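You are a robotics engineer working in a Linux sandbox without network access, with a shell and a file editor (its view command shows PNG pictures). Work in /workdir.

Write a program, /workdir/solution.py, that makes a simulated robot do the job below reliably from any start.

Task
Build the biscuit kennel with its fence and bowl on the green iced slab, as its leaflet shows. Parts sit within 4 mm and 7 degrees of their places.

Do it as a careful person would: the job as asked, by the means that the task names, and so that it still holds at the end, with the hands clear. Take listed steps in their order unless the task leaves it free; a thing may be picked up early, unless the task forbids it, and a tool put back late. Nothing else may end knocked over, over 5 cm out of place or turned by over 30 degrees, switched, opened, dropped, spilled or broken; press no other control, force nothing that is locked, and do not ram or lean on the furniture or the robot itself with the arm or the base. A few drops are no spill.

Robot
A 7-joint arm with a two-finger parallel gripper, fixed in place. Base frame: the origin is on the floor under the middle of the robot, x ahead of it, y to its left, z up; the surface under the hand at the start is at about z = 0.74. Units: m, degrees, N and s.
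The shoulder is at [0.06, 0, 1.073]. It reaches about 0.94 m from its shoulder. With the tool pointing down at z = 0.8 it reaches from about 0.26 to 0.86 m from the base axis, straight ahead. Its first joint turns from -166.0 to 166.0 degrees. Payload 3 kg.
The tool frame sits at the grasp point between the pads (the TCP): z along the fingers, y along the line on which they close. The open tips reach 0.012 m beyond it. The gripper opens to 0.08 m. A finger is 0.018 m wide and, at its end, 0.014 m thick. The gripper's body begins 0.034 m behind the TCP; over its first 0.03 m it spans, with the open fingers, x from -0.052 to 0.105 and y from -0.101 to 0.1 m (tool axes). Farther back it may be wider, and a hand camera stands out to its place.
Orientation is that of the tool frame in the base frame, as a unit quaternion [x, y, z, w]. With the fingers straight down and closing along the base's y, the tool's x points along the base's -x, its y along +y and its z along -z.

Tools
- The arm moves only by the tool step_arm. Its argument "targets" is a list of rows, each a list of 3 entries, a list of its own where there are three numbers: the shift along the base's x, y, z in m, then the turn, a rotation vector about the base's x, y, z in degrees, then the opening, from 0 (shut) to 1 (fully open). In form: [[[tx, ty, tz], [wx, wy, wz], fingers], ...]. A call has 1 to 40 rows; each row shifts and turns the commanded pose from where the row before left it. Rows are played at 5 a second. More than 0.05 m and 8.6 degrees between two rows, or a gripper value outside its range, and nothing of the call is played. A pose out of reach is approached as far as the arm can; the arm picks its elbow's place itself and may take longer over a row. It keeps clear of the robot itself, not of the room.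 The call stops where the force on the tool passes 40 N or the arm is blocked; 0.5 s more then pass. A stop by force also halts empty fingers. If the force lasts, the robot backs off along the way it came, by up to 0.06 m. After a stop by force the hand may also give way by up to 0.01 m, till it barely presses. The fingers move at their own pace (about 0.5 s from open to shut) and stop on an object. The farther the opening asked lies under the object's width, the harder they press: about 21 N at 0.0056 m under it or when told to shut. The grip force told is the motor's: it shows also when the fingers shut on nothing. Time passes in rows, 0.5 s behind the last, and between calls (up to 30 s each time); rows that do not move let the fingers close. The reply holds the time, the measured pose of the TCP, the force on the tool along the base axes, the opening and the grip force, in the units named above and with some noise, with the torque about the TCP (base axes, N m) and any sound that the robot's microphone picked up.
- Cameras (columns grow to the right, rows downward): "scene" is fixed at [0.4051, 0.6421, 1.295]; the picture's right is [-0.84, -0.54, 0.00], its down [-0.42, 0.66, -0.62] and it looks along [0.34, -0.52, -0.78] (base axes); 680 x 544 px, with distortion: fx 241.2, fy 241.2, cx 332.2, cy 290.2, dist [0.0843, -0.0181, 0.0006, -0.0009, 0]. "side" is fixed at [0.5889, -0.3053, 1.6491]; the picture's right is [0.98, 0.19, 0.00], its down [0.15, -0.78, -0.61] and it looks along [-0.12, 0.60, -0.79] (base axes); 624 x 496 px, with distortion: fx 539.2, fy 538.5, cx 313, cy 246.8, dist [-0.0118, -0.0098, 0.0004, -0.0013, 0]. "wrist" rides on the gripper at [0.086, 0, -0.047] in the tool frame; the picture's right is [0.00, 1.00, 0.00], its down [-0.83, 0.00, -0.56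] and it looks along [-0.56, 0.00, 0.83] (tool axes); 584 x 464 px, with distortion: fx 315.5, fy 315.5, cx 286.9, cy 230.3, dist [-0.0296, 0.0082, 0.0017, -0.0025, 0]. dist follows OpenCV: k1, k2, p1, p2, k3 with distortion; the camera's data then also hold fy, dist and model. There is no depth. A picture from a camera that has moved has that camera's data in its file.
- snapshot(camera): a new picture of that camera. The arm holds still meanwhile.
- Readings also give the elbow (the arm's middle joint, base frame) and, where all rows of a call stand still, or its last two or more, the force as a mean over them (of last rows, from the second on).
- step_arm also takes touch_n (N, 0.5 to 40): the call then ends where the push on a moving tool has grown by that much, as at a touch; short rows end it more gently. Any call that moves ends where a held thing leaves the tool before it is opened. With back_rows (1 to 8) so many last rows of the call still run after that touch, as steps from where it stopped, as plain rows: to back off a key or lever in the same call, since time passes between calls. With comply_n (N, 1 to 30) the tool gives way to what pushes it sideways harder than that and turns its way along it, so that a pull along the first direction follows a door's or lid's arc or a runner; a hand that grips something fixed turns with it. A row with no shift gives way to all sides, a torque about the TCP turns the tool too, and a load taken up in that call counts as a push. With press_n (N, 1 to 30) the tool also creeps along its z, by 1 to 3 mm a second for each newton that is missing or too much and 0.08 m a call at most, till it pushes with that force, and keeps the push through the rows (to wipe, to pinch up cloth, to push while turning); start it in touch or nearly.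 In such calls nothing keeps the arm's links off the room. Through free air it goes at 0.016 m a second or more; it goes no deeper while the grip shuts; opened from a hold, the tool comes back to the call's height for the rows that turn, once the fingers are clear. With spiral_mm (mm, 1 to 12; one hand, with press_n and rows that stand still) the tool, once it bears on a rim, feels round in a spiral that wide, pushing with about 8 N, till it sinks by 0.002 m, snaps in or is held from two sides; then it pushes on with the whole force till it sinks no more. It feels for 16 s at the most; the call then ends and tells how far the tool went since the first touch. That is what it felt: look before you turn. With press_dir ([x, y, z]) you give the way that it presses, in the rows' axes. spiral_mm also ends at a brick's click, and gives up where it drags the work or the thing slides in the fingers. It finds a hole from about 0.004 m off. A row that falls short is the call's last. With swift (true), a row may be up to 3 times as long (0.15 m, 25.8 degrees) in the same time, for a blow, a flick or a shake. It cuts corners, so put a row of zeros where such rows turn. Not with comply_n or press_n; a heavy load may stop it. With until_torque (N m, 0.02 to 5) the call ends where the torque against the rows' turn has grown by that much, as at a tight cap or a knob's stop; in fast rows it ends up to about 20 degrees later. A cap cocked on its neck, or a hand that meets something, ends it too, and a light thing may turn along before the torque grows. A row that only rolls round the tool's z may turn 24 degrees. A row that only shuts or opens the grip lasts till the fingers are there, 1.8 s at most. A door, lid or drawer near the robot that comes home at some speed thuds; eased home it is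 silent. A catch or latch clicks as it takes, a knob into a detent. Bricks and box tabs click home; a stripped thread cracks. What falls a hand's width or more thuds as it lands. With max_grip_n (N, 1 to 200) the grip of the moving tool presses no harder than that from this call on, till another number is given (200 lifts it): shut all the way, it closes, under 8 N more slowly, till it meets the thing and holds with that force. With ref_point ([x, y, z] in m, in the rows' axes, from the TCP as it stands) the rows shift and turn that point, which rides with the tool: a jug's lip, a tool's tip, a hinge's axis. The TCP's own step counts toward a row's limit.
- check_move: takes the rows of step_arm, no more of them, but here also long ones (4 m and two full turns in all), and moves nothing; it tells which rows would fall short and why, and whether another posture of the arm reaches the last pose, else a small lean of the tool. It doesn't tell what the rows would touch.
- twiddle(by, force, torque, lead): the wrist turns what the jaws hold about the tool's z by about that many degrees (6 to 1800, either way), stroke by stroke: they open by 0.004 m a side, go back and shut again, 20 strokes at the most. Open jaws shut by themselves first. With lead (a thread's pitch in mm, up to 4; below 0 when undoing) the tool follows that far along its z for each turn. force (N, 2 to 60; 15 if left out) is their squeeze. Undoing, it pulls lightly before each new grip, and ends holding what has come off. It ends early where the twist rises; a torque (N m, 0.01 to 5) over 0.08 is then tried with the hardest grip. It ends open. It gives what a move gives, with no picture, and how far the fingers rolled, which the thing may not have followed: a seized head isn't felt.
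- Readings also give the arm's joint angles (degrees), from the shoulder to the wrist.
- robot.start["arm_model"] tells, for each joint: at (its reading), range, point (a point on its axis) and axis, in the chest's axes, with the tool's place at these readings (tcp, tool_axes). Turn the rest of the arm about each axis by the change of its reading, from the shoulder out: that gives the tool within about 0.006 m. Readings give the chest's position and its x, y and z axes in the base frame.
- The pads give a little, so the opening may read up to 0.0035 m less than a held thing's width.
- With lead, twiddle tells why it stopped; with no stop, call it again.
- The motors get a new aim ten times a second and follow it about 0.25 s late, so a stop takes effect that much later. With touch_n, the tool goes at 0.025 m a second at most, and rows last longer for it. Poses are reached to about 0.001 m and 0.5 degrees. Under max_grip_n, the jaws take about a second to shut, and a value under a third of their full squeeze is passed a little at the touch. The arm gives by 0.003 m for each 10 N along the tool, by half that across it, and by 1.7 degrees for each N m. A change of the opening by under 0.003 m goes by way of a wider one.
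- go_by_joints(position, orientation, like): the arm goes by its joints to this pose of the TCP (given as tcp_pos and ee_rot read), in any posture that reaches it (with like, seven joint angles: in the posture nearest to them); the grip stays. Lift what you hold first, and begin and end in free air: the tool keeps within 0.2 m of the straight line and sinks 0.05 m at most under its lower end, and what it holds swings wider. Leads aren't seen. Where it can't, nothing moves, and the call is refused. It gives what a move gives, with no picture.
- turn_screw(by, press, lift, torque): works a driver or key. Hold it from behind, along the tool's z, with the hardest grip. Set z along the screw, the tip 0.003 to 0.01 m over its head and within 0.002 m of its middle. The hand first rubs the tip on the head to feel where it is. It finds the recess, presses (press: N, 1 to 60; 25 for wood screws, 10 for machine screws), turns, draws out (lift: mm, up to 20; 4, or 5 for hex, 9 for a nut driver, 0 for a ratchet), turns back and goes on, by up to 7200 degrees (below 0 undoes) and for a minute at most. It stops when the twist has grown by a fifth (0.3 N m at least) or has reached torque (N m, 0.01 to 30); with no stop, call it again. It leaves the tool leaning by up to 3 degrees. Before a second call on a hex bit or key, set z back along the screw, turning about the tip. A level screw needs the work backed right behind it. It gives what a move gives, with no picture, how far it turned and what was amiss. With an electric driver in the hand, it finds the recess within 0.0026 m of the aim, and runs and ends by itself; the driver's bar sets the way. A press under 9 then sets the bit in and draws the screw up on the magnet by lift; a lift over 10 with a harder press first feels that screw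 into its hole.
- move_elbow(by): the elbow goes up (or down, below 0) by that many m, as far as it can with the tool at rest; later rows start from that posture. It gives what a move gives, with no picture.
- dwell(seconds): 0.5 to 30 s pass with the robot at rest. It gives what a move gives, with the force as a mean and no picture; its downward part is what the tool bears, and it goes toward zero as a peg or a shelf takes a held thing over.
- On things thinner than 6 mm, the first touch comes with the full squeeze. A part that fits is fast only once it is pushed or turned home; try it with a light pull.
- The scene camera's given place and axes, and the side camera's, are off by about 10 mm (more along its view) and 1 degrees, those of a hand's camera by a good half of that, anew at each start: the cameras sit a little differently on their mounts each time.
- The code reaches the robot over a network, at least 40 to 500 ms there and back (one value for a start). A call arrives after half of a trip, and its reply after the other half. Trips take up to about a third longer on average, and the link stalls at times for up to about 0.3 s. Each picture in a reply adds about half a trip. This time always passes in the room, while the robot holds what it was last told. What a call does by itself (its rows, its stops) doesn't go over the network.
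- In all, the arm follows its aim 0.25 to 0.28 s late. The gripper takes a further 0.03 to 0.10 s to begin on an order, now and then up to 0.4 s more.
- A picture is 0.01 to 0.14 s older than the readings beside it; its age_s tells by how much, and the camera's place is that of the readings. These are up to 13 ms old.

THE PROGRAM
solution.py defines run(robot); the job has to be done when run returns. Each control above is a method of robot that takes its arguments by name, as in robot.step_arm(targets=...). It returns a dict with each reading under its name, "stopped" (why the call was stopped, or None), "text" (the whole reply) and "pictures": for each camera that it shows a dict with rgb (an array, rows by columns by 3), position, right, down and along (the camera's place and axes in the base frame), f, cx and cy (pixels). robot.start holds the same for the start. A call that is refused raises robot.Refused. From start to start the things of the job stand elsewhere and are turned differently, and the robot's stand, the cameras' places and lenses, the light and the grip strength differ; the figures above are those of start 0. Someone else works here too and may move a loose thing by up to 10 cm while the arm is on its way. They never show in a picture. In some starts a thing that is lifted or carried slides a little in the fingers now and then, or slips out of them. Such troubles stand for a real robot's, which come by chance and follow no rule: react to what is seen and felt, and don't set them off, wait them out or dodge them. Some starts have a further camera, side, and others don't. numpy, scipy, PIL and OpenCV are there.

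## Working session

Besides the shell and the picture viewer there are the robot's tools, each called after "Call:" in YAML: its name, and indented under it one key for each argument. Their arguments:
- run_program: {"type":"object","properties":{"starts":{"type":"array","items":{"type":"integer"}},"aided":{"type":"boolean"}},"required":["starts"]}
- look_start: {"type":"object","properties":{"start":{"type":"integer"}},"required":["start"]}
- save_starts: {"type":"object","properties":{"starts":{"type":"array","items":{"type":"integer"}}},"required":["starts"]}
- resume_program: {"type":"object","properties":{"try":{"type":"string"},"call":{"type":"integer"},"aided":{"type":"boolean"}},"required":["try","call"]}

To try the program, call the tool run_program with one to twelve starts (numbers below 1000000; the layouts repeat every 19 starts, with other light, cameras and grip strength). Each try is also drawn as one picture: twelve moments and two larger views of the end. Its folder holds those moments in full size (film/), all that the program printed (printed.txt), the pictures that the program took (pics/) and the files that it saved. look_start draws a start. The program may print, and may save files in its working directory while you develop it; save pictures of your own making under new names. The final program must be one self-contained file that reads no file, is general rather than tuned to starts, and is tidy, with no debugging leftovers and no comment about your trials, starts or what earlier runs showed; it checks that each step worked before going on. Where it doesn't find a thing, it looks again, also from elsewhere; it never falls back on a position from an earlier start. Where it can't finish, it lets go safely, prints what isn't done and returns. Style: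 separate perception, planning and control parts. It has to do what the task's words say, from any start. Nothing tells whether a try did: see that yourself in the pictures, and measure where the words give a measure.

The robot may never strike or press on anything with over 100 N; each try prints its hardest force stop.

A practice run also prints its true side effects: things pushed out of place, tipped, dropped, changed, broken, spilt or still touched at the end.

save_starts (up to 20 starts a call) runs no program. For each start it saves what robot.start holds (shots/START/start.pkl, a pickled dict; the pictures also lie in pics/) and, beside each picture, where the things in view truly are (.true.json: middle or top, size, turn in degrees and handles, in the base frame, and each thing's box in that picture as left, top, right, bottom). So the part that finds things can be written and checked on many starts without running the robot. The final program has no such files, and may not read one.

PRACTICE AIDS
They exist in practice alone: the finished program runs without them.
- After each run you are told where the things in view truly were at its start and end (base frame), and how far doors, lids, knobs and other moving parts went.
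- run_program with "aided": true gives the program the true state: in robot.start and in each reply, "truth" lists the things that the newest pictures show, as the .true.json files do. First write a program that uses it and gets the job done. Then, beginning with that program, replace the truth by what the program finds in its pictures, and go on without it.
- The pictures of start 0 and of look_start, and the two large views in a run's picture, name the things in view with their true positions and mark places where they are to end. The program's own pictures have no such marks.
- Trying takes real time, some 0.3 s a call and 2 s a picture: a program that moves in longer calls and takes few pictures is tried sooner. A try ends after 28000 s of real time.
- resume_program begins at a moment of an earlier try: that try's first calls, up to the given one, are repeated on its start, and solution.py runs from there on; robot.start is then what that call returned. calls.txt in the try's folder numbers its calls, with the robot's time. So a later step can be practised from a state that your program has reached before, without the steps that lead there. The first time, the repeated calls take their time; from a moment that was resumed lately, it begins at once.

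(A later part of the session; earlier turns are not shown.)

```bash
cd /workdir/dev; cat src/40_control.py src/50_job.py
```

```text
# ======================================================================================================================
# Control
# ======================================================================================================================

GIVE = 0.5                          # by how many mm the arm yields to each newton from below


class Arm:
    """Moves the tool through poses in the board frame, and keeps track of the pose that the robot was last told."""

    def __init__(self, robot, reach):
        self.robot, self.reach = robot, reach
        self.read(robot.start)
        self.told, self.grip = self.reading, self.opening

    def read(self, reply):
        self.reading = frame(Rotation.from_quat(reply['ee_rot']).as_matrix(), np.array(reply['tcp_pos']) * 1000)
        self.opening = reply['opening'] * 1000
        self.joints = reply['joint angles']
        self.force = np.array(reply['wrist_force']) @ self.reach.board[:3, :3]

    @property
    def pose(self):
        return inverse(self.reach.board) @ self.reading

    @property
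    def aim(self):
        return inverse(self.reach.board) @ self.told

    def send(self, rows, **options):
        """Plays rows of a shift and a turn each, in the base frame.  Returns why the robot stopped early, if it did."""
        share = float(np.clip(self.grip / 80, 0, 1))
        targets = [[(row[:3] / 1000).round(4).tolist(), row[3:].tolist(), share] for row in rows]
        try:
            reply = self.robot.step_arm(targets=targets, **options)
        except self.robot.Refused as refusal:
            raise Trouble(f'a move was refused ({refusal})') from None
        self.read(reply)
        return reply['stopped'] or ''

    def play(self, poses, touch=None):
        """Goes through the poses, one to a row.  With a touch force it stops at a touch, and tells if it did."""
        for first in range(0, len(poses), 40):
            told, rows = self.told, []
            for pose in poses[first:first + 40]:
                rows.append(difference(told, self.reach.board @ pose).round(1))
                told = frame(turn(*rows[-1][3:])[:3, :3] @ told[:3, :3], told[:3, 3] + rows[-1][:3])
            stop, self.told = self.send(rows, **({'touch_n': touch} if touch else {})), told
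            if touch and 'as was asked' in stop:
                self.told = self.reading
                return True
            error = difference(self.told, self.reading)
            if stop or length(error[:3]) > 12 or length(error[3:]) > 6:
                self.told = self.reading
                raise Trouble(stop or 'the arm fell short')
        return False

    def creep(self, end, step, touch=None):
        """Goes straight to a pose at an even pace."""
        start, change = self.aim, difference(self.aim, end)
        count = int(np.ceil(max(length(change[:3]) / step, length(change[3:]) / 4, 1)))
        return self.play([frame(turn(*change[3:] * n / count)[:3, :3] @ start[:3, :3],
                                start[:3, 3] + change[:3] * n / count) for n in range(1, count + 1)], touch)

    def feel(self, end, step=4.0):
        """Goes straight to a pose through what should be free air, ready to stop if it is not."""
        if self.creep(end, step, touch=5):
            raise Trouble('something is in the way')

    def settle(self, pose):
        """Goes to a pose nearby, and takes out the error that the readings show there."""
        for _ in range(4):
            self.feel(pose, 3)
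            error = difference(self.told, self.reading)
            self.told = frame(turn(*error[3:] / 2)[:3, :3] @ self.told[:3, :3], self.told[:3, 3] + error[:3] / 2)
            if length(error[:3]) < 0.7 and length(error[3:]) < 0.5:
                break

    def press(self, force):
        """Presses down while giving way to the sides, so that a chamfer can lead a part in, and then eases off."""
        stop = self.send(np.zeros((18, 6)), press_n=force, press_dir=[0, 0, -1], comply_n=1)
        self.told = self.reading if stop else move(z=-GIVE * self.force[2]) @ self.reading
        if stop:
            raise Trouble(stop)
        self.play([self.pose])

    def raise_elbow(self):
        """Brings the elbow back to the top, where the planner takes it to be, once it has swung aside."""
        if abs(self.joints[2]) > 25:
            with suppress(self.robot.Refused):
                self.read(self.robot.move_elbow(by=0.2))

    def untangle(self):
        """Takes the arm up and back to the posture that it began in, if it has wound itself into another."""
        if abs(self.joints[4]) < 110 and abs(self.joints[2]) < 70:
            return
        for _ in range(12):
            with suppress(Trouble):
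                self.rise(max(self.aim[2, 3], 280), 20)
                break
        start = self.robot.start
        if self.pose[2, 3] > 220:
            with suppress(self.robot.Refused):
                self.read(self.robot.go_by_joints(position=start['tcp_pos'], orientation=start['ee_rot'],
                                                  like=start['joint angles']))
                self.told = self.reading

    def rise(self, height, step=5.0, touch=None):
        """Goes straight up or down to a height of the tool."""
        return self.creep(self.reach.drawn_in(move(z=height - self.aim[2, 3]) @ self.aim, 2), step, touch)

    def back_off(self):
        self.creep(self.reach.drawn_in(self.aim @ move(z=-30), 3), 5)

    def set_fingers(self, opening):
        self.grip = opening
        self.play([self.aim] * 2)


# ======================================================================================================================
# The job
# ======================================================================================================================

SURFACE = 740.0                     # rough height of the table in the base frame
# Looks, each as the point looked at, the heading and the lean of the tool, and its height.
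SLAB_LOOKS = [((-40, 50), 135, 20, 150), ((-30, 55), 180, -12, 165), ((40, 55), 180, 18, 150),
              ((60, 45), 90, -18, 170), ((-20, 45), 45, 0, 150), ((30, 55), 0, 18, 150)]
TABLE_LOOKS = [((330, 80), 10, 0, 165), ((320, 40), 75, -5, 165), ((300, -100), 50, -5, 160),
               ((190, -120), 0, -10, 150), ((50, -120), 0, -12, 150), ((-90, -120), 10, -12, 150),
               ((-230, -135), 15, -8, 160), ((-240, -10), 0, 0, 180), ((-230, 75), 20, 0, 190),
               ((-310, -120), 90, -5, 150), ((-280, 115), 180, 0, 185), ((-290, 20), 180, 0, 180),
               ((-300, -65), 180, -5, 170), ((-320, -150), 170, -8, 165), ((-150, -120), 170, -12, 150),
               ((0, -120), 170, -12, 150), ((150, -110), 150, -10, 150)]
# Shifts to try where a part does not go in: along the camera's line of sight, where it is least sure, and across it.
NUDGES = [(0, 0), (0, 0), (-2.5, 0), (2.5, 0), (0, 2.5), (0, -2.5), (0, 0), (-3, 2.5), (3, -2.5), (-3, -2.5), (3, 2.5),
          (-5, 0), (5, 0)]
LOOKING_HEIGHT = 170
TRIES = 24                          # moves to spend on one seat; a search counts as several


class Scout:
    """Takes the hand about to look, and keeps track of where the parts are."""

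    def __init__(self, robot, arm, planner, seats):
        self.robot, self.arm, self.planner, self.seats = robot, arm, planner, seats
        self.reach, self.eye = arm.reach, Eye(robot, arm)
        self.things = []
        self.held = None            # the thing in the fingers, with its pose in the tool frame
        self.unseen = 0             # how many parts the last search over the whole table did not find
        self.misses = 0             # how many close looks in a row have not found their part
        self.sweeps = itertools.cycle(((30, -15), (-25, 0), (12, 15), (-10, -10)))

    @property
    def missing(self):
        return len(self.seats) - len(self.things) - bool(self.held)

    def travel(self, tool):
        opening = max(self.arm.opening, self.arm.grip)
        self.arm.play(self.planner.route(self.arm.aim, tool, Obstacles(self.things), opening, self.held,
                                         22 if self.held else 36))
        if far_apart(self.arm.aim, tool, 1, 1):
            self.arm.feel(tool)

    def look_at(self, spot, heading, lean, height):
        target = np.r_[spot, ground(*spot)]
        self.travel(self.planner.viewpoint(target, heading, lean, height, Obstacles(self.things)))
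        self.arm.raise_elbow()
        return self.eye.look()

    def find_slab(self):
        """Sets the board frame roughly, from the first pictures or else from a sweep over the table."""
        lawn = SURFACE - TABLE + LAWN
        for picture in self.robot.start['pictures'].values():
            if (board := spot_slab(View(picture), lawn)) is not None:
                self.reach.board = board
                return
        for sweep in (0, 35, 70, -35, -70):
            place = apply(turn(z=sweep + bearing(self.robot.start['tcp_pos'])), (520, 0, SURFACE + 330))
            self.arm.play(self.planner.line(self.arm.aim, pointing(place, bearing(place))))
            for view in (self.eye.look(), View(self.robot.snapshot(camera='scene')['pictures']['scene'])):
                if (board := spot_slab(view, lawn)) is not None:
                    self.reach.board = board
                    return
        raise Trouble('the green slab is nowhere to be seen')

    def look_over_slab(self):
        """Measures the slab's place and the camera's mount, and returns the views that it took for that."""
        self.find_slab()
        for extra in (0, 30, 60):
            view = self.look_at(LAWN_MIDDLE, 90, 0, 260 + extra)
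            if (board := spot_slab(view, self.reach.board[2, 3] + LAWN)) is not None:
                self.reach.board = board
            views = [self.look_at(spot, heading, lean, height + extra) for spot, heading, lean, height in SLAB_LOOKS]
            self.eye.balance(views)
            if self.eye.calibrate(views) > 0.6:
                return views
        raise Trouble('the slab could not be measured')

    def look_over_table(self, sweep=0, extra=0):
        return [self.look_at(spot, np.clip(heading + sweep, -15, 195), lean, height + extra)
                for spot, heading, lean, height in TABLE_LOOKS]

    def look_around(self, spot):
        if self.arm.aim[2, 3] < LOOKING_HEIGHT:
            self.arm.rise(LOOKING_HEIGHT, 15)
        headings = sorted((0, 60, 120, 180), reverse=abs(wrap(split_turn(self.arm.aim)[0] - 180)) < 90)
        return [self.look_at(spot, heading, -10, LOOKING_HEIGHT) for heading in headings]

    def follow_slab(self, views):
        """The slab slides easily.  What is on it goes with it, and the other things stay behind."""
        if any(off_slab(*view.tool[:2, 3]) < (60 if len(views) < 3 else 110) for view in views):
            held = [Thing(self.held.kind, views[-1].tool @ self.held.pose)] if self.held else []
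            shift = self.eye.follow_slab(views, self.things + held)
            for thing in self.things:
                if off_slab(*thing.middle[:2]) > 0:
                    thing.pose = inverse(shift) @ thing.pose

    def review(self, views):
        """Brings what is known about the parts into line with the views."""
        self.follow_slab(views)
        self.things = Stocktaking(views, self.seats).take(self.things)
        self.unseen = min(self.unseen, self.missing)
        if DEBUG: print('   review', self.missing, [show(t) for t in self.things if t.quality < SURE])

    def take_stock(self):
        """Measures the slab, and finds the parts."""
        views = self.look_over_slab() + self.look_over_table()
        self.eye.calibrate(views)
        self.review(views)
        if self.missing:
            self.review(views + self.look_over_table(*next(self.sweeps)))
        self.unseen = self.missing

    def search(self, *spots, everywhere=False):
        """Looks around the spots, and then all over the table if a part has gone missing."""
        views = [view for spot in spots for view in self.look_around(spot)]
        self.review(views)
        if self.missing > (0 if everywhere else self.unseen):
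            self.review(views + self.look_over_table(*next(self.sweeps)) + self.look_around(KENNEL[:2, 3])
                        + self.look_around(BOWL_RING))
            self.unseen = self.missing

    def examine(self, thing, lookouts, spread):
        """Measures a thing from two poses.  The less a part has shown itself before, the less is asked of the views."""
        views, others, least = [], [BOARD, SLAB] + without(self.things, thing), FOUND / (1 + self.misses)
        self.misses += 1
        for tool, share in zip(lookouts, (0.5, 1)):
            if far_apart(self.arm.aim, tool, 1, 1):
                self.arm.feel(tool)
            views.append(self.eye.look())
            self.follow_slab(views)
            seen = refine_resting(thing, views, others, spread)
            if DEBUG: print('     examine', show(seen), np.round(thing.off(seen.pose), 1))
            if min(seen.quality, judge(seen, views[-1:], others, slack=1.2)) < share * least:
                raise Trouble(f'the {thing.kind.name} is not where it was')
        thing.pose, thing.quality, self.misses = seen.pose, seen.quality, 0

    def regard_held(self, margin=0.2):
        """Measures how the part lies in the fingers."""
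        view = self.eye.look()
        self.follow_slab([view])
        seen = refine_held(self.held, view, [BOARD, SLAB] + self.things, margin)
        if DEBUG: print('     held', difference(self.held.pose, seen.pose), round(seen.quality, 2))
        if seen.quality > FOUND:
            self.held = seen


class Builder:
    """Moves the parts to their seats one by one, and puts right what goes wrong on the way."""

    def __init__(self, robot):
        self.reach, self.seats = Reach(robot.start), leaflet()
        self.arm, self.planner = Arm(robot, self.reach), Planner(self.reach)
        self.scout = Scout(robot, self.arm, self.planner, self.seats)
        self.hold = None            # the last one that the fingers took
        self.origin = None          # the pose that the part had then
        self.tries = Counter()      # spent on each seat

    def empty_seats(self):
        return [seat for seat in self.seats if not any(map(seat.takes, self.scout.things))]

    def carried(self):
        """The held part as it is in the room."""
        return Thing(self.scout.held.kind, self.arm.pose @ self.scout.held.pose)

    def gripping(self):
        return abs(self.arm.opening - (self.hold.width - 1)) < 2.5 + self.hold.width / 25

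    def check_grip(self):
        if not self.gripping():
            raise Trouble(f'the {self.scout.held.kind.name} does not sit in the fingers')

    # ---- Handling one part

    def approach(self, plan):
        """Looks closely at the part, and tells whether the plan still holds."""
        arm, thing = self.arm, plan.thing
        tool = thing.pose @ plan.pick
        lookouts = self.planner.lookouts(tool, plan.opening, Obstacles(self.scout.things))
        arm.grip = plan.opening
        self.scout.travel(lookouts[0])
        arm.raise_elbow()
        self.scout.examine(thing, lookouts, (4, 4, 2, 3, 3, 4))
        return not far_apart(tool, thing.pose @ plan.pick, 5, 8) and not (plan.seat and plan.seat.takes(thing))

    def grasp(self, plan):
        arm, thing = self.arm, plan.thing
        tool, self.hold, self.origin = thing.pose @ plan.pick, plan.hold, thing.pose
        arm.settle(self.reach.drawn_in(tool @ move(z=-30), 3))
        if arm.creep(tool, 3, touch=4):
            if DEBUG: print('     touched', difference(tool, arm.pose))
            if far_apart(tool, arm.pose, 2.5, 3):
                raise Trouble(f'the fingers touched something on their way to the {thing.kind.name}')
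            arm.creep(arm.aim @ move(z=-0.5), 1)
        arm.set_fingers(0)
        if DEBUG: print('     gripped', arm.opening, arm.force, difference(tool, arm.pose))
        if not self.gripping():
            raise Trouble(f'the fingers have not closed on the {thing.kind.name}')
        self.scout.things.remove(thing)
        self.scout.held = Thing(thing.kind, inverse(arm.pose) @ tool @ inverse(plan.hold.pose))

    def lift(self):
        """Lifts the held part a little.  One that sticks is worked loose by twisting it, or else left where it is."""
        arm, start = self.arm, self.arm.aim
        for _ in range(3):
            if not arm.rise(start[2, 3] + 20, 3, touch=5):
                return
            angle = self.planner.wiggle(self.carried(), arm.aim, arm.opening, self.scout.things)
            if DEBUG: print('     stuck', angle, arm.force, difference(start, arm.pose))
            for way in (1, -1, -1, 1) * 2:
                stroke = move(z=float(arm.force[2] > -5)) @ turn(z=way * angle)
                arm.creep(about(self.carried().middle, stroke) @ arm.aim, 1)
        arm.rise(start[2, 3], 1.5, touch=3)
        raise Trouble(f'the {self.let_go().kind.name} is stuck')

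    def carry(self, place, places):
        """Brings the held part over a place, or over a better one if it has slid in the fingers.  Returns that."""
        scout = self.scout
        for _ in range(3):
            before = scout.held.pose
            scout.travel(self.reach.drawn_in(move(z=scout.held.kind.entry + 12) @ place @ inverse(before), 3))
            self.check_grip()
            scout.regard_held()
            if not far_apart(before, scout.held.pose, 4, 5):
                return place
            if (place := self.planner.place_for(scout.held, self.hold, places, scout.things)) is None:
                break
        raise Trouble(f'the {scout.held.kind.name} has slid too far in the fingers')

    def insert(self, place, drop):
        """Lowers the held part into its seat.  Where it stays on a rim, it is tried a little to the side."""
        arm, kind = self.arm, self.scout.held.kind
        for nudge in NUDGES:
            tool, height = place @ inverse(self.scout.held.pose), kind.entry
            tool = move(*apply(turn(z=split_turn(tool)[0]), (*nudge, 0))) @ tool
            arm.settle(move(z=height) @ tool)
            arm.rise(tool[2, 3] - (0 if drop else 4), 1.5, touch=3.5)
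            for _ in range(4):
                self.check_grip()
                before, (*aside, height) = height, difference(tool, arm.pose)[:3]
                if DEBUG: print('     touch', nudge, round(height, 1), difference(tool, arm.pose), arm.force)
                if not (kind.snug and 1.8 < height < before - 1.2 and length(aside) < 4):
                    break
                arm.press(6)
            if arm.pose[2, 3] - tool[2, 3] < kind.rim:
                return
            arm.rise(tool[2, 3] + kind.entry, 3)
            self.scout.regard_held(margin=0.1)          # a part that stops short may well have slid
        raise Trouble(f'the {kind.name} does not go in')

    def set_down(self, place):
        """Lowers the held part onto a free place until it touches."""
        tool = place @ inverse(self.scout.held.pose)
        self.arm.settle(move(z=14) @ tool)
        self.arm.rise(tool[2, 3] - 6, 1.5, touch=3)

    def let_go(self):
        """Opens the fingers and draws them back.  Returns the part, which is then among the things in the room."""
        thing, self.scout.held = self.carried(), None
        self.scout.things.append(thing)
        self.arm.set_fingers(self.hold.leaving)
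        self.arm.back_off()
        return thing

    def deliver(self, plan):
        """Brings the held part to its place, and measures where it has ended."""
        self.lift()
        self.planner.drags = 0
        place, drop = self.carry(plan.place, plan.places), plan.seat.drop if plan.seat else 0
        if plan.seat:
            self.insert(place, drop)
        else:
            self.set_down(place)
        tool = self.arm.aim
        thing = self.let_go()
        thing.pose = move(z=-drop) @ place
        lookouts = self.planner.lookouts(tool, self.arm.grip, Obstacles(self.scout.things))
        self.scout.examine(thing, lookouts[::-1], (2, 2, 1, 2, 2, 2))
        if DEBUG and plan.seat: print('   seated', np.round(thing.off(plan.seat.pose), 1))
        if plan.seat and not plan.seat.takes(thing):
            raise Trouble(f'the {thing.kind.name} does not sit as it should')

    def draw_out(self, plan):
        """Presses the shut fingers lightly on a thing, drags it along its path, and looks where it has got to."""
        arm, thing = self.arm, plan.thing
        tool, motions = thing.pose @ plan.pick, [pose @ inverse(plan.path[0]) for pose in plan.path]
        arm.settle(move(z=6) @ tool @ move(z=-6))
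        arm.feel(move(z=5) @ tool)
        if arm.rise(tool[2, 3] - 4, 1.5, touch=2):
            pressed = move(z=-4 * GIVE) @ arm.aim
            if DEBUG: print('     pressing', difference(tool, arm.pose), arm.force)
            arm.play([motion @ pressed for motion in motions], touch=12)
            if DEBUG: print('     dragged', difference(motions[-1] @ pressed, arm.pose), arm.force)
            thing.pose = motions[-1] @ thing.pose
        arm.rise(tool[2, 3] + 4, 2)
        arm.back_off()
        arm.grip = 80
        self.scout.search(thing.middle[:2])

    def free_hand(self):
        """Sets down what the fingers hold, at a free place, its old place or else right here, and draws them back."""
        arm, scout = self.arm, self.scout
        if scout.held and arm.opening > 2:
            with suppress(Trouble):
                self.lift()
                free = (self.planner.parking(self.carried(), stand, scout.things) for stand in scout.held.kind.stands)
                for places in itertools.chain(free, [equals(scout.held.kind, self.origin)]):
                    if (place := self.planner.place_for(scout.held, self.hold, places, scout.things)) is not None:
                        self.set_down(self.carry(place, places))
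                        break
        if scout.held and arm.opening > 2:
            with suppress(Trouble):
                arm.rise(TABLE, 2, touch=2)
            self.let_go()
        else:
            scout.held = None
            if arm.grip == 0:
                arm.set_fingers(min(arm.opening + LEAVING_PLAY, 80))
            arm.back_off()

    # ---- The whole job

    def work_on(self, seat):
        """Makes one move toward filling the seat."""
        scout = self.scout
        if not spare_parts(seat, self.seats, scout.things):
            self.tries[seat] += 3
            scout.search(seat.pose[:2, 3], everywhere=True)
            return
        plan = self.planner.next_transfer(seat, self.seats, scout.things)
        if plan is None:
            self.tries[seat] += 1
            self.planner.failures.clear()
            scout.search(*(part.middle[:2] for part in spare_parts(seat, self.seats, scout.things)))
            return
        if DEBUG and isinstance(plan, Drag): print(f'{seat.name}: DRAG {show(plan.thing)} by {difference(plan.path[0], plan.path[-1])} h {split_turn(plan.thing.pose @ plan.pick)}')
        if DEBUG and not isinstance(plan, Drag): print(f'{seat.name}: {plan.thing.kind.name} {"to seat" if plan.seat else "PARK " + show(Thing(seat.kind, plan.place))} cost {plan.cost:.1f} from {plan.thing.middle} w {plan.hold.width}', *(f'h {split_turn(T)[0]:.0f} lean {length(split_turn(T)[1]):.0f} post {np.round(self.reach.posture(T))}' for T in (plan.thing.pose @ plan.pick, plan.place @ plan.hold.pose)))
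        try:
            if not self.approach(plan):
                return
            if isinstance(plan, Drag):
                self.draw_out(plan)
                return
            self.grasp(plan)
        except Trouble:
            self.planner.failures.append(plan.thing.pose @ plan.pick)
            raise
        self.deliver(plan)

    def recover(self):
        """Frees the hand after a step has gone wrong, and looks at what has happened."""
        spots = [self.arm.pose[:2, 3]]
        self.arm.untangle()
        self.free_hand()
        if length(self.arm.pose[:2, 3] - spots[0]) > 80:
            spots.insert(0, self.arm.pose[:2, 3])
        self.scout.search(*spots)

    def build(self):
        """Fills the seats in the leaflet's order, until a last look finds them all filled or one of them won't be."""
        self.scout.take_stock()
        upset = inspected = False
        while max(self.tries.values(), default=0) < TRIES:
            seat = next(iter(self.empty_seats()), None)
            self.tries[seat] += 1
            try:
                if upset:
                    self.recover()
                elif seat:
                    self.work_on(seat)
                elif inspected:
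                    return
                else:
                    self.scout.search(BOWL_RING, KENNEL[:2, 3])
                upset, inspected = False, not seat and not upset
            except Trouble as trouble:
                print(f'Setback: {trouble}.')
                upset = True

    def withdraw(self):
        """Leaves the hand empty and well over the work."""
        with suppress(Trouble):
            if self.scout.held or self.arm.grip == 0:
                self.free_hand()
        with suppress(Trouble):
            if self.scout.things:
                self.arm.rise(max(self.arm.aim[2, 3], 260), 15)


def run(robot):
    builder = Builder(robot)
    try:
        builder.build()
    except Trouble as trouble:
        print(f'Giving up: {trouble}.')
    finally:
        builder.withdraw()
    empty = [seat.name for seat in builder.empty_seats()]
    print(f'Not done: {", ".join(empty)}.' if empty else 'The kennel, its bowl and its fence are built.')
```

```bash
cd /workdir/dev; sed -n 1,340p src/20_perception.py
```

```text
# ======================================================================================================================
# Perception
# ======================================================================================================================

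# Colours after white balance: ranges of hue, saturation and brightness, each as (none, full, full, none).
ANY = -999, -998, 998, 999
COLOURS = {
    'lawn': [((62, 74, 120, 130), (0.28, 0.4, 2, 3), (0.04, 0.08, 2, 3))],
    'mint': [((60, 80, 170, 190), (0.09, 0.17, 2, 3), (0.04, 0.08, 2, 3))],
    'biscuit': [((2, 9, 27, 32), (0.58, 0.7, 2, 3), (0.06, 0.12, 2, 3))],
    'cocoa': [((-15, -3, 21, 27), (0.3, 0.42, 2, 3), (0.03, 0.07, 0.5, 0.62))],
    'red': [((-30, -18, 5, 11), (0.4, 0.55, 2, 3), (0.18, 0.3, 2, 3))],
    'pink': [((-50, -38, -6, 2), (0.08, 0.16, 0.62, 0.72), (0.18, 0.28, 2, 3))],
    'carob': [(ANY, ANY, (-2, -1, 0.05, 0.1)), ((-25, -10, 20, 28), (0.12, 0.22, 2, 3), (-2, -1, 0.26, 0.4))],
    'white': [(ANY, (-2, -1, 0.24, 0.36), (0.12, 0.22, 2, 3))],
}
PART_COLOURS = 'mint', 'biscuit', 'cocoa', 'red', 'pink', 'carob'
ICING_GAP = {'mint': 5, 'red': 11, 'biscuit': 4, 'cocoa': 6}      # width of the white stripes in a colour
DEBUG = False
FOUND, SURE, PLAIN = 0.35, 0.72, 0.92       # qualities from which a thing counts as seen, borne out, and beyond doubt


def disc(radius):
    return cv2.getStructuringElement(cv2.MORPH_ELLIPSE, (2 * radius + 1,) * 2)


def sample(image, pixels):
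    flat = pixels.reshape(-1, 2).astype(np.float32)
    rows = np.pad(flat, ((0, -len(flat) % 256 + 256), (0, 0))).reshape(-1, 256, 2)
    values = cv2.remap(image, rows, None, cv2.INTER_LINEAR)
    return values.reshape(-1, *image.shape[2:])[:len(flat)].reshape(*pixels.shape[:-1], *image.shape[2:])


class View:
    """A picture without its distortion.  `given` is the camera's pose as the robot tells it, in the base frame."""

    def __init__(self, picture, opening=0.0, white=(1, 1, 1)):
        self.lens = np.array([[picture['f'], 0, picture['cx']], [0, picture.get('fy', picture['f']), picture['cy']],
                              [0, 0, 1]], float)
        self.size = picture['rgb'].shape[1::-1]
        source, _ = cv2.initUndistortRectifyMap(self.lens, np.array(picture.get('dist', np.zeros(5)), float), None,
                                                self.lens, self.size, cv2.CV_32FC2)
        self.valid = ((source > 2) & (source < np.subtract(self.size, 3))).all(axis=2).astype(np.uint8)
        rgb = cv2.remap(picture['rgb'].astype(np.float32) / 255, source, None, cv2.INTER_CUBIC,
                        borderMode=cv2.BORDER_REPLICATE)
        self.rgb = cv2.GaussianBlur(rgb.clip(0, 1), (0, 0), 0.7) / np.float32(white)
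        self.given = frame(np.array([picture['right'], picture['down'], picture['along']]).T,
                           np.array(picture['position']) * 1000)
        self.opening, self.shades = opening, {}
        self.camera = self.tool = None              # in the board frame, once that is known

    def project(self, points):
        """Pixels of points that are given in the camera's frame."""
        return points[..., :2] / np.maximum(points[..., 2:], 1) * np.diag(self.lens)[:2] + self.lens[:2, 2]

    def shows(self, pixels):
        return sample(self.valid, pixels) > 0

    def shade(self, colour, distance=None):
        """How much each pixel is of a colour.  With a distance, stripes that are seen from there are filled in."""
        gap = int(ICING_GAP.get(colour, 0) * self.lens[0, 0] / distance / 2 + 0.7) if distance else 0
        if (colour, gap) in self.shades:
            return self.shades[colour, gap]
        if gap:
            shade = self.shade(colour)
            if colour == 'mint':
                lawn = cv2.morphologyEx(self.shade('lawn'), cv2.MORPH_OPEN, disc(gap + 1))
                shade = cv2.subtract(shade, cv2.multiply(cv2.dilate(lawn, disc(2)), 3))
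            shade = cv2.morphologyEx(shade, cv2.MORPH_CLOSE, disc(gap))
        else:
            hue, saturation, value = cv2.split(cv2.cvtColor(self.rgb, cv2.COLOR_RGB2HSV))
            channels = np.where(hue > 270, hue - 360, hue), saturation, value
            shade = 255 * np.max([np.min([np.minimum(ramp(c, a, b), ramp(c, e, d))
                                          for c, (a, b, d, e) in zip(channels, ranges)], axis=0)
                                  for ranges in COLOURS[colour]], axis=0)
        self.shades[colour, gap] = shade.astype(np.uint8)
        return self.shades[colour, gap]

    def steep(self):
        """The pixels that look almost straight down, where a post's white top hides its stripes."""
        slopes = [(np.arange(n) - self.lens[k, 2]) / self.lens[k, k] for k, n in enumerate(self.size)]
        rays = np.dstack([*np.meshgrid(*slopes), np.ones(self.size[::-1])])
        return -rays @ self.camera[2, :3] > 0.9 * np.linalg.norm(rays, axis=2)

    def covered(self, things, margin=0):
        """The pixels on which the things appear."""
        mask = np.zeros_like(self.valid)
        for thing in things:
            for solid in thing.kind.solids:
                corners = apply(inverse(self.camera) @ thing.pose, solid.corners)
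                if corners[:, 2].min() > 10:
                    cv2.fillConvexPoly(mask, cv2.convexHull(self.project(corners).round().astype(np.int32)), 1)
        return cv2.dilate(mask, disc(margin)) > 0

    def hides(self, points, things):
        return hidden(self.camera[:3, 3], points, things + fingers(self.tool, self.opening))


def hidden(eye, points, things):
    """Which of the points lie behind the things, seen from the eye."""
    behind = np.zeros(len(points), bool)
    for thing in things:
        local = inverse(thing.pose)
        start = apply(local, eye)
        rays = apply(local, points) - start
        span = np.linalg.norm(rays, axis=1)
        rays /= span[:, None]
        for solid in thing.kind.solids:
            middle = solid.middle - start
            near = np.flatnonzero(~behind & (middle @ middle - (rays @ middle) ** 2 < solid.radius ** 2))
            if len(near):
                slope = rays[near] @ solid.planes[:, :3].T + 1e-9
                cross = -(solid.planes[:, :3] @ start + solid.planes[:, 3] + 0.1) / slope
                enter = np.where(slope < 0, cross, 0).max(axis=1)
                leave = np.where(slope > 0, cross, np.inf).min(axis=1)
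                behind[near] = np.minimum(leave, span[near] - 1.5) > enter
    return behind


@dataclass
class Edges:
    """Points on a thing's outline in one view, and where the picture has an edge for each."""
    points: np.ndarray              # in the thing's frame
    normals: np.ndarray             # outward, in the picture
    pixels: np.ndarray
    weights: np.ndarray             # zero where there is none


def outline(view, kind, pose):
    """Points along the outline of a thing at a pose in the camera's frame, with their normals and their solids."""
    covered, found = {}, []
    for number, solid in enumerate(kind.solids):
        corners = apply(pose, solid.corners)
        if corners[:, 2].min() < 10:
            continue
        pixels = view.project(corners)
        start = cv2.convexHull(pixels.astype(np.float32), returnPoints=False)[:, 0]
        end = np.roll(start, -1)
        mask = covered.setdefault(solid.group, np.zeros_like(view.valid))
        cv2.fillConvexPoly(mask, np.round(pixels[start] * 16).astype(np.int32), 1, shift=4)
        sides = pixels[end] - pixels[start]
        spans = np.linalg.norm(sides, axis=1)
        marks = np.r_[0, np.cumsum(spans)]
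        along = np.arange(1.25, marks[-1], 2.5)
        side = np.searchsorted(marks, along) - 1
        share = (along - marks[side]) / spans[side]
        near, far = share * corners[start[side], 2], (1 - share) * corners[end[side], 2]
        share = (near / (near + far))[:, None]
        points = solid.corners[start[side]] * (1 - share) + solid.corners[end[side]] * share
        found.append(np.c_[points, sides[side, ::-1] * (1, -1) / spans[side, None], np.full(len(side), number)])
    found = np.vstack(found + [np.zeros((0, 6))])
    points, normals, numbers = found[:, :3], found[:, 3:5], found[:, 5].astype(int)
    pixels = view.project(apply(pose, points))
    keep = view.shows(pixels + 3 * normals) & view.shows(pixels - 3 * normals)
    groups = np.array([solid.group for solid in kind.solids])[numbers]
    for group, mask in covered.items():
        keep &= (groups != group) | (sample(mask, pixels + 2 * normals) == 0)
    return points[keep], normals[keep], numbers[keep]


def find_edges(view, thing, pose, reach, others):
    """For each visible point of the outline, the best edge within `reach` mm that has the right colour inside it."""
    kind = thing.kind
    points, normals, numbers = outline(view, kind, pose)
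    visible = ~view.hides(apply(view.camera @ pose, points), others + [Thing(kind, view.camera @ pose)])
    points, normals, numbers = points[visible], normals[visible], numbers[visible]
    distance = length(apply(pose, kind.middle))
    steps = int(2 * max(reach * view.lens[0, 0] / distance, 2))
    offsets = np.arange(-steps - 8, steps + 9) / 2
    pixels = view.project(apply(pose, points))
    lines = pixels[:, None] + offsets[:, None] * normals[:, None]
    aside = normals[:, None, ::-1] * (1, -1)
    left, right = sample(view.rgb, lines + aside), sample(view.rgb, lines - aside)
    profile = (left + right) / 2
    brightness = 0.25 + profile[:, 1:-1].max(axis=2)
    rise = np.linalg.norm(profile[:, 2:] - profile[:, :-2], axis=2)
    slant = np.linalg.norm(left - right, axis=2)[:, 1:-1] / 2
    shade = np.zeros(lines.shape[:2], np.float32)
    colours = np.array([solid.colour for solid in kind.solids])[numbers]
    for colour in set(colours):
        shade[colours == colour] = sample(view.shade(colour, distance), lines[colours == colour]) / 255
    if kind.colour != 'lawn':
        shade[colours == 'white'] *= 1 - sample(view.shade(kind.colour, distance), lines[colours == 'white']) / 255
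    at = np.arange(8, len(offsets) - 8)
    inside = np.mean([shade[:, at - k] for k in (3, 5, 7)], axis=0)
    outside = np.mean([shade[:, at + k] for k in (3, 5, 7)], axis=0)
    before, peak, after = rise[:, at - 2], rise[:, at - 1], rise[:, at]
    strength = ramp(peak / brightness[:, at - 1], 0.015, 0.1) + peak
    contrast = inside * (1 - (0.65 if reach <= 2 else 0.95) * outside)
    aligned = ramp(slant[:, at - 1] / (peak + 1e-6), 0.8, 0.4)
    score = strength * contrast * aligned * (peak >= before) * (peak > after)
    rows, best = np.arange(len(points)), (score * (1 - 0.4 * (offsets[at] / (steps / 2)) ** 2)).argmax(axis=1)
    before, peak, after = before[rows, best], peak[rows, best], after[rows, best]
    shift = offsets[at][best] + (0.25 * (before - after) / np.minimum(before - 2 * peak + after, -1e-6)).clip(-0.5, 0.5)
    return Edges(points, normals, pixels + shift[:, None] * normals, ramp(score[rows, best], 0.05, 0.6))


def misfit(view, edges, pose):
    return ((view.project(apply(pose, edges.points)) - edges.pixels) * edges.normals).sum(axis=1)


def adjust(thing, views, seen_at, spread, reaches, others):
    """The numbers x, each within about its spread of zero, for which the poses seen_at(view, x) match the pictures."""
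    x, prior = np.zeros(len(spread)), np.diag(1 / np.square(spread, dtype=float))
    for reach in reaches:
        found = [find_edges(view, thing, seen_at(view, x), reach, others) for view in views]
        weights = np.concatenate([edges.weights * 30 / (30 + edges.weights.sum()) for edges in found])
        scale = np.concatenate([np.full(len(edges.weights), max(0.6, 0.3 * reach * view.lens[0, 0] / length(
            apply(seen_at(view, x), thing.kind.middle)))) for view, edges in zip(views, found)])

        def errors(values):
            return np.concatenate([misfit(view, edges, seen_at(view, values)) for view, edges in zip(views, found)])

        start, error = x, errors(x)
        slopes = np.array([errors(x + step) - error for step in np.eye(len(x)) * 0.01]).T / 0.01
        for _ in range(6):
            trust = weights / (1 + ((error + slopes @ (x - start)) / scale) ** 2) ** 2 / (1.5 * scale) ** 2
            weighted = slopes.T * trust
            x = start - np.linalg.solve(weighted @ slopes + prior, weighted @ error + prior @ start)
    return x


def colouring(thing, views, others):
    """For the points of the thing's body that the views can see, how much they show its colour."""
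    core, others, shades = apply(thing.pose, thing.kind.core), others + [Thing(thing.kind.trim, thing.pose)], [[]]
    for view in views:
        pixels = view.project(apply(inverse(view.camera), core))
        shade = view.shade(thing.kind.colour, length(thing.middle - view.camera[:3, 3]))
        shades.append(sample(shade, pixels[view.shows(pixels) & ~view.hides(core, others)]) / 255)
    return np.concatenate(shades)


def judge(thing, views, others, slack=0.6):
    """How well the pictures show the thing at its pose: by its colour, and by edges along all sides of its outline."""
    edged, counts = [0], [0.01]
    for view in views:
        pose = inverse(view.camera) @ thing.pose
        edges = find_edges(view, thing, pose, 2, others)
        limit = np.maximum(1.2, slack * view.lens[0, 0] / apply(pose, edges.points)[:, 2])
        met = edges.normals[(edges.weights > 0.1) & (abs(misfit(view, edges, pose)) < limit)]
        edged.append(np.trace(np.linalg.solve(edges.normals.T @ edges.normals + np.eye(2), met.T @ met)) / 2)
        counts.append(len(edges.weights))
    coloured = colouring(thing, views, others)
    usual = {POST: 0.5, STICK: 0.4}.get(thing.kind, 0.75)           # white stripes hardly show on the white board
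    return float(coloured.sum() / (len(coloured) + 3) * np.average(edged, weights=counts) / usual)


def supported(thing, others):
    """Whether the thing could rest at its pose: not sunk into the ground, and borne on all sides of its middle."""
    cloud = apply(thing.pose, thing.kind.cloud)
    gaps = np.min([cloud[:, 2] - TABLE] + [other.distance(cloud) for other in others], axis=0)
    feet = cloud[gaps < 3, :2] - apply(thing.pose, thing.kind.core).mean(axis=0)[:2]
    sunk = np.mean(cloud[:, 2] < ground(*cloud[:, :2].T) - 3)
    return sunk < 0.05 and (feet @ lathe([(1, 0)])[:, :2].T).max(axis=0, initial=-99).min() > -3


def borrowed(thing, views, others):
    """The share of a thing's picture in which its colour may as well be that of one of the others."""
    alike = [other for other in others if other.kind.colour == thing.kind.colour]
    core = apply(thing.pose, thing.kind.core)
    return np.mean([sample(np.uint8(view.covered(alike)), view.project(apply(inverse(view.camera), core))).mean()
                    for view in views] or [0])


def mouth_up(bowl, views):
    """The bowl, turned so that its z axis leaves its mouth: the end that looks much darker inside than at its rim."""
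    if bowl.pose[2, 2] < 0:
        bowl = Thing(BOWL, bowl.pose @ about(BOWL.middle, OVERTURNED), bowl.quality)
    rim, mouth = lathe([(13.6, 18), (14.2, 18)]), lathe([(4, 18), (8, 18)])
    votes = 0
    for view, side in itertools.product(views, (1, -1)):
        pose = inverse(view.camera) @ bowl.pose @ (UPRIGHT if side > 0 else about(BOWL.middle, OVERTURNED))
        if angle_between(pose[:3, 2], -pose[:3, 3]) < 60:
            inner, outer = (np.median(sample(view.rgb, view.project(apply(pose, ring)))) for ring in (mouth, rim))
            votes += side * (1 if inner < 0.5 * outer + 0.004 else -1)
    return bowl if votes >= 0 else Thing(BOWL, bowl.pose @ about(BOWL.middle, OVERTURNED), bowl.quality)


def settled(thing):
    """Takes the noise out of the tilt of a thing that rests in one of its usual ways."""
    kind, pose = thing.kind, thing.pose
    if kind.round and abs(pose[2, 2]) < 0.7:
        across = unit(np.cross((0, 0, 1), pose[:3, 2]))
        pose = frame(np.c_[np.cross(across, pose[:3, 2]), across, pose[:3, 2]], pose[:3, 3])
    for rest, flip in itertools.product(kind.rests + kind.stands[1:2], [UPRIGHT] + kind.flips):
        up = pose[:3, :3] @ (rest @ flip)[2, :3]
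        if angle_between(up, (0, 0, 1)) < min(5, 150 / kind.radius):
            pose = about(thing.middle, swing(up, (0, 0, 1))) @ pose
    return Thing(kind, pose, thing.quality)


def refine(thing, views, others, spread=(6, 6, 3, 4, 4, 6), reaches=None, pivot=None, slack=0.6):
    """The thing at the pose near its own that fits the views best.  The spread is given in the pivot's axes."""
    pivot = move(*thing.middle) if pivot is None else pivot
    rest, reaches = inverse(pivot) @ thing.pose, reaches or (3 + thing.kind.radius / 8, 6, 4, 2, 1.5)
    x = adjust(thing, views, lambda view, x: inverse(view.camera) @ pivot @ twist(x) @ rest, spread, reaches, others)
    # The stick's stripes hold the fit wherever it starts along its axis, so the places along there are compared.
    slides = np.linspace(-12, 12, 21) if thing.kind is STICK else [0]
    fits = [Thing(thing.kind, pivot @ twist(x) @ rest @ move(z=slide)) for slide in slides]
    for fit in fits:
        fit.quality = judge(fit, views, others, slack)
    return max(fits, key=lambda fit: fit.quality)


class Votes:
    """For each cell of the space over the table, what the views say about its colour."""
    CELL, LOW, SHAPE = 3.0, np.array([-444.0, -228.0, TABLE]), (310, 146, 52)

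    def __init__(self, views, known):
        self.counts, self.known = np.zeros((*self.SHAPE[::-1], len(PART_COLOURS) + 3), np.uint8), known
        for view in views:
            taken = view.covered(known, 2)
            shades = [(view.shade(colour, view.camera[2, 3] * (0.5 if colour in ('biscuit', 'cocoa') else 1)) > 127)
                      for colour in PART_COLOURS]
            bare = ~np.any(shades, axis=0) & ~taken
            labels = np.dstack([shade & ~taken for shade in shades] + [~bare, bare, bare & ~view.steep()])
            labels = labels * (view.valid * ~view.covered(fingers(view.tool, view.opening)))[..., None]
            grid = view.lens @ (inverse(view.camera) @ move(*self.LOW))[:3] * (self.CELL, self.CELL, self.CELL, 1)
            for z in range(self.SHAPE[2]):
                plane = np.c_[grid[:, :2], grid[:, 2] * z + grid[:, 3]]
                self.counts[z] += cv2.warpPerspective(labels, plane, self.SHAPE[:2],
                                                      flags=cv2.INTER_NEAREST | cv2.WARP_INVERSE_MAP)

    def cells(self, points):
        """The cells in which points lie, counted from a border of one cell around the space."""
        return np.round((points - self.LOW) / self.CELL + 1).astype(int).clip(0, np.add(self.SHAPE, 1))

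    @cached_property
    def tops(self):
        """For each column of cells, the height of the known things around it."""
        tops = np.zeros(np.add(self.SHAPE, 2)[1::-1], np.float32)
        for thing in [SLAB] + self.known:
            points = apply(thing.pose, thing.kind.cloud)
            x, y, _ = self.cells(points).T
            np.maximum.at(tops, (y, x), points[:, 2])
        return cv2.dilate(tops, disc(2))

    def filled(self, colour):
```

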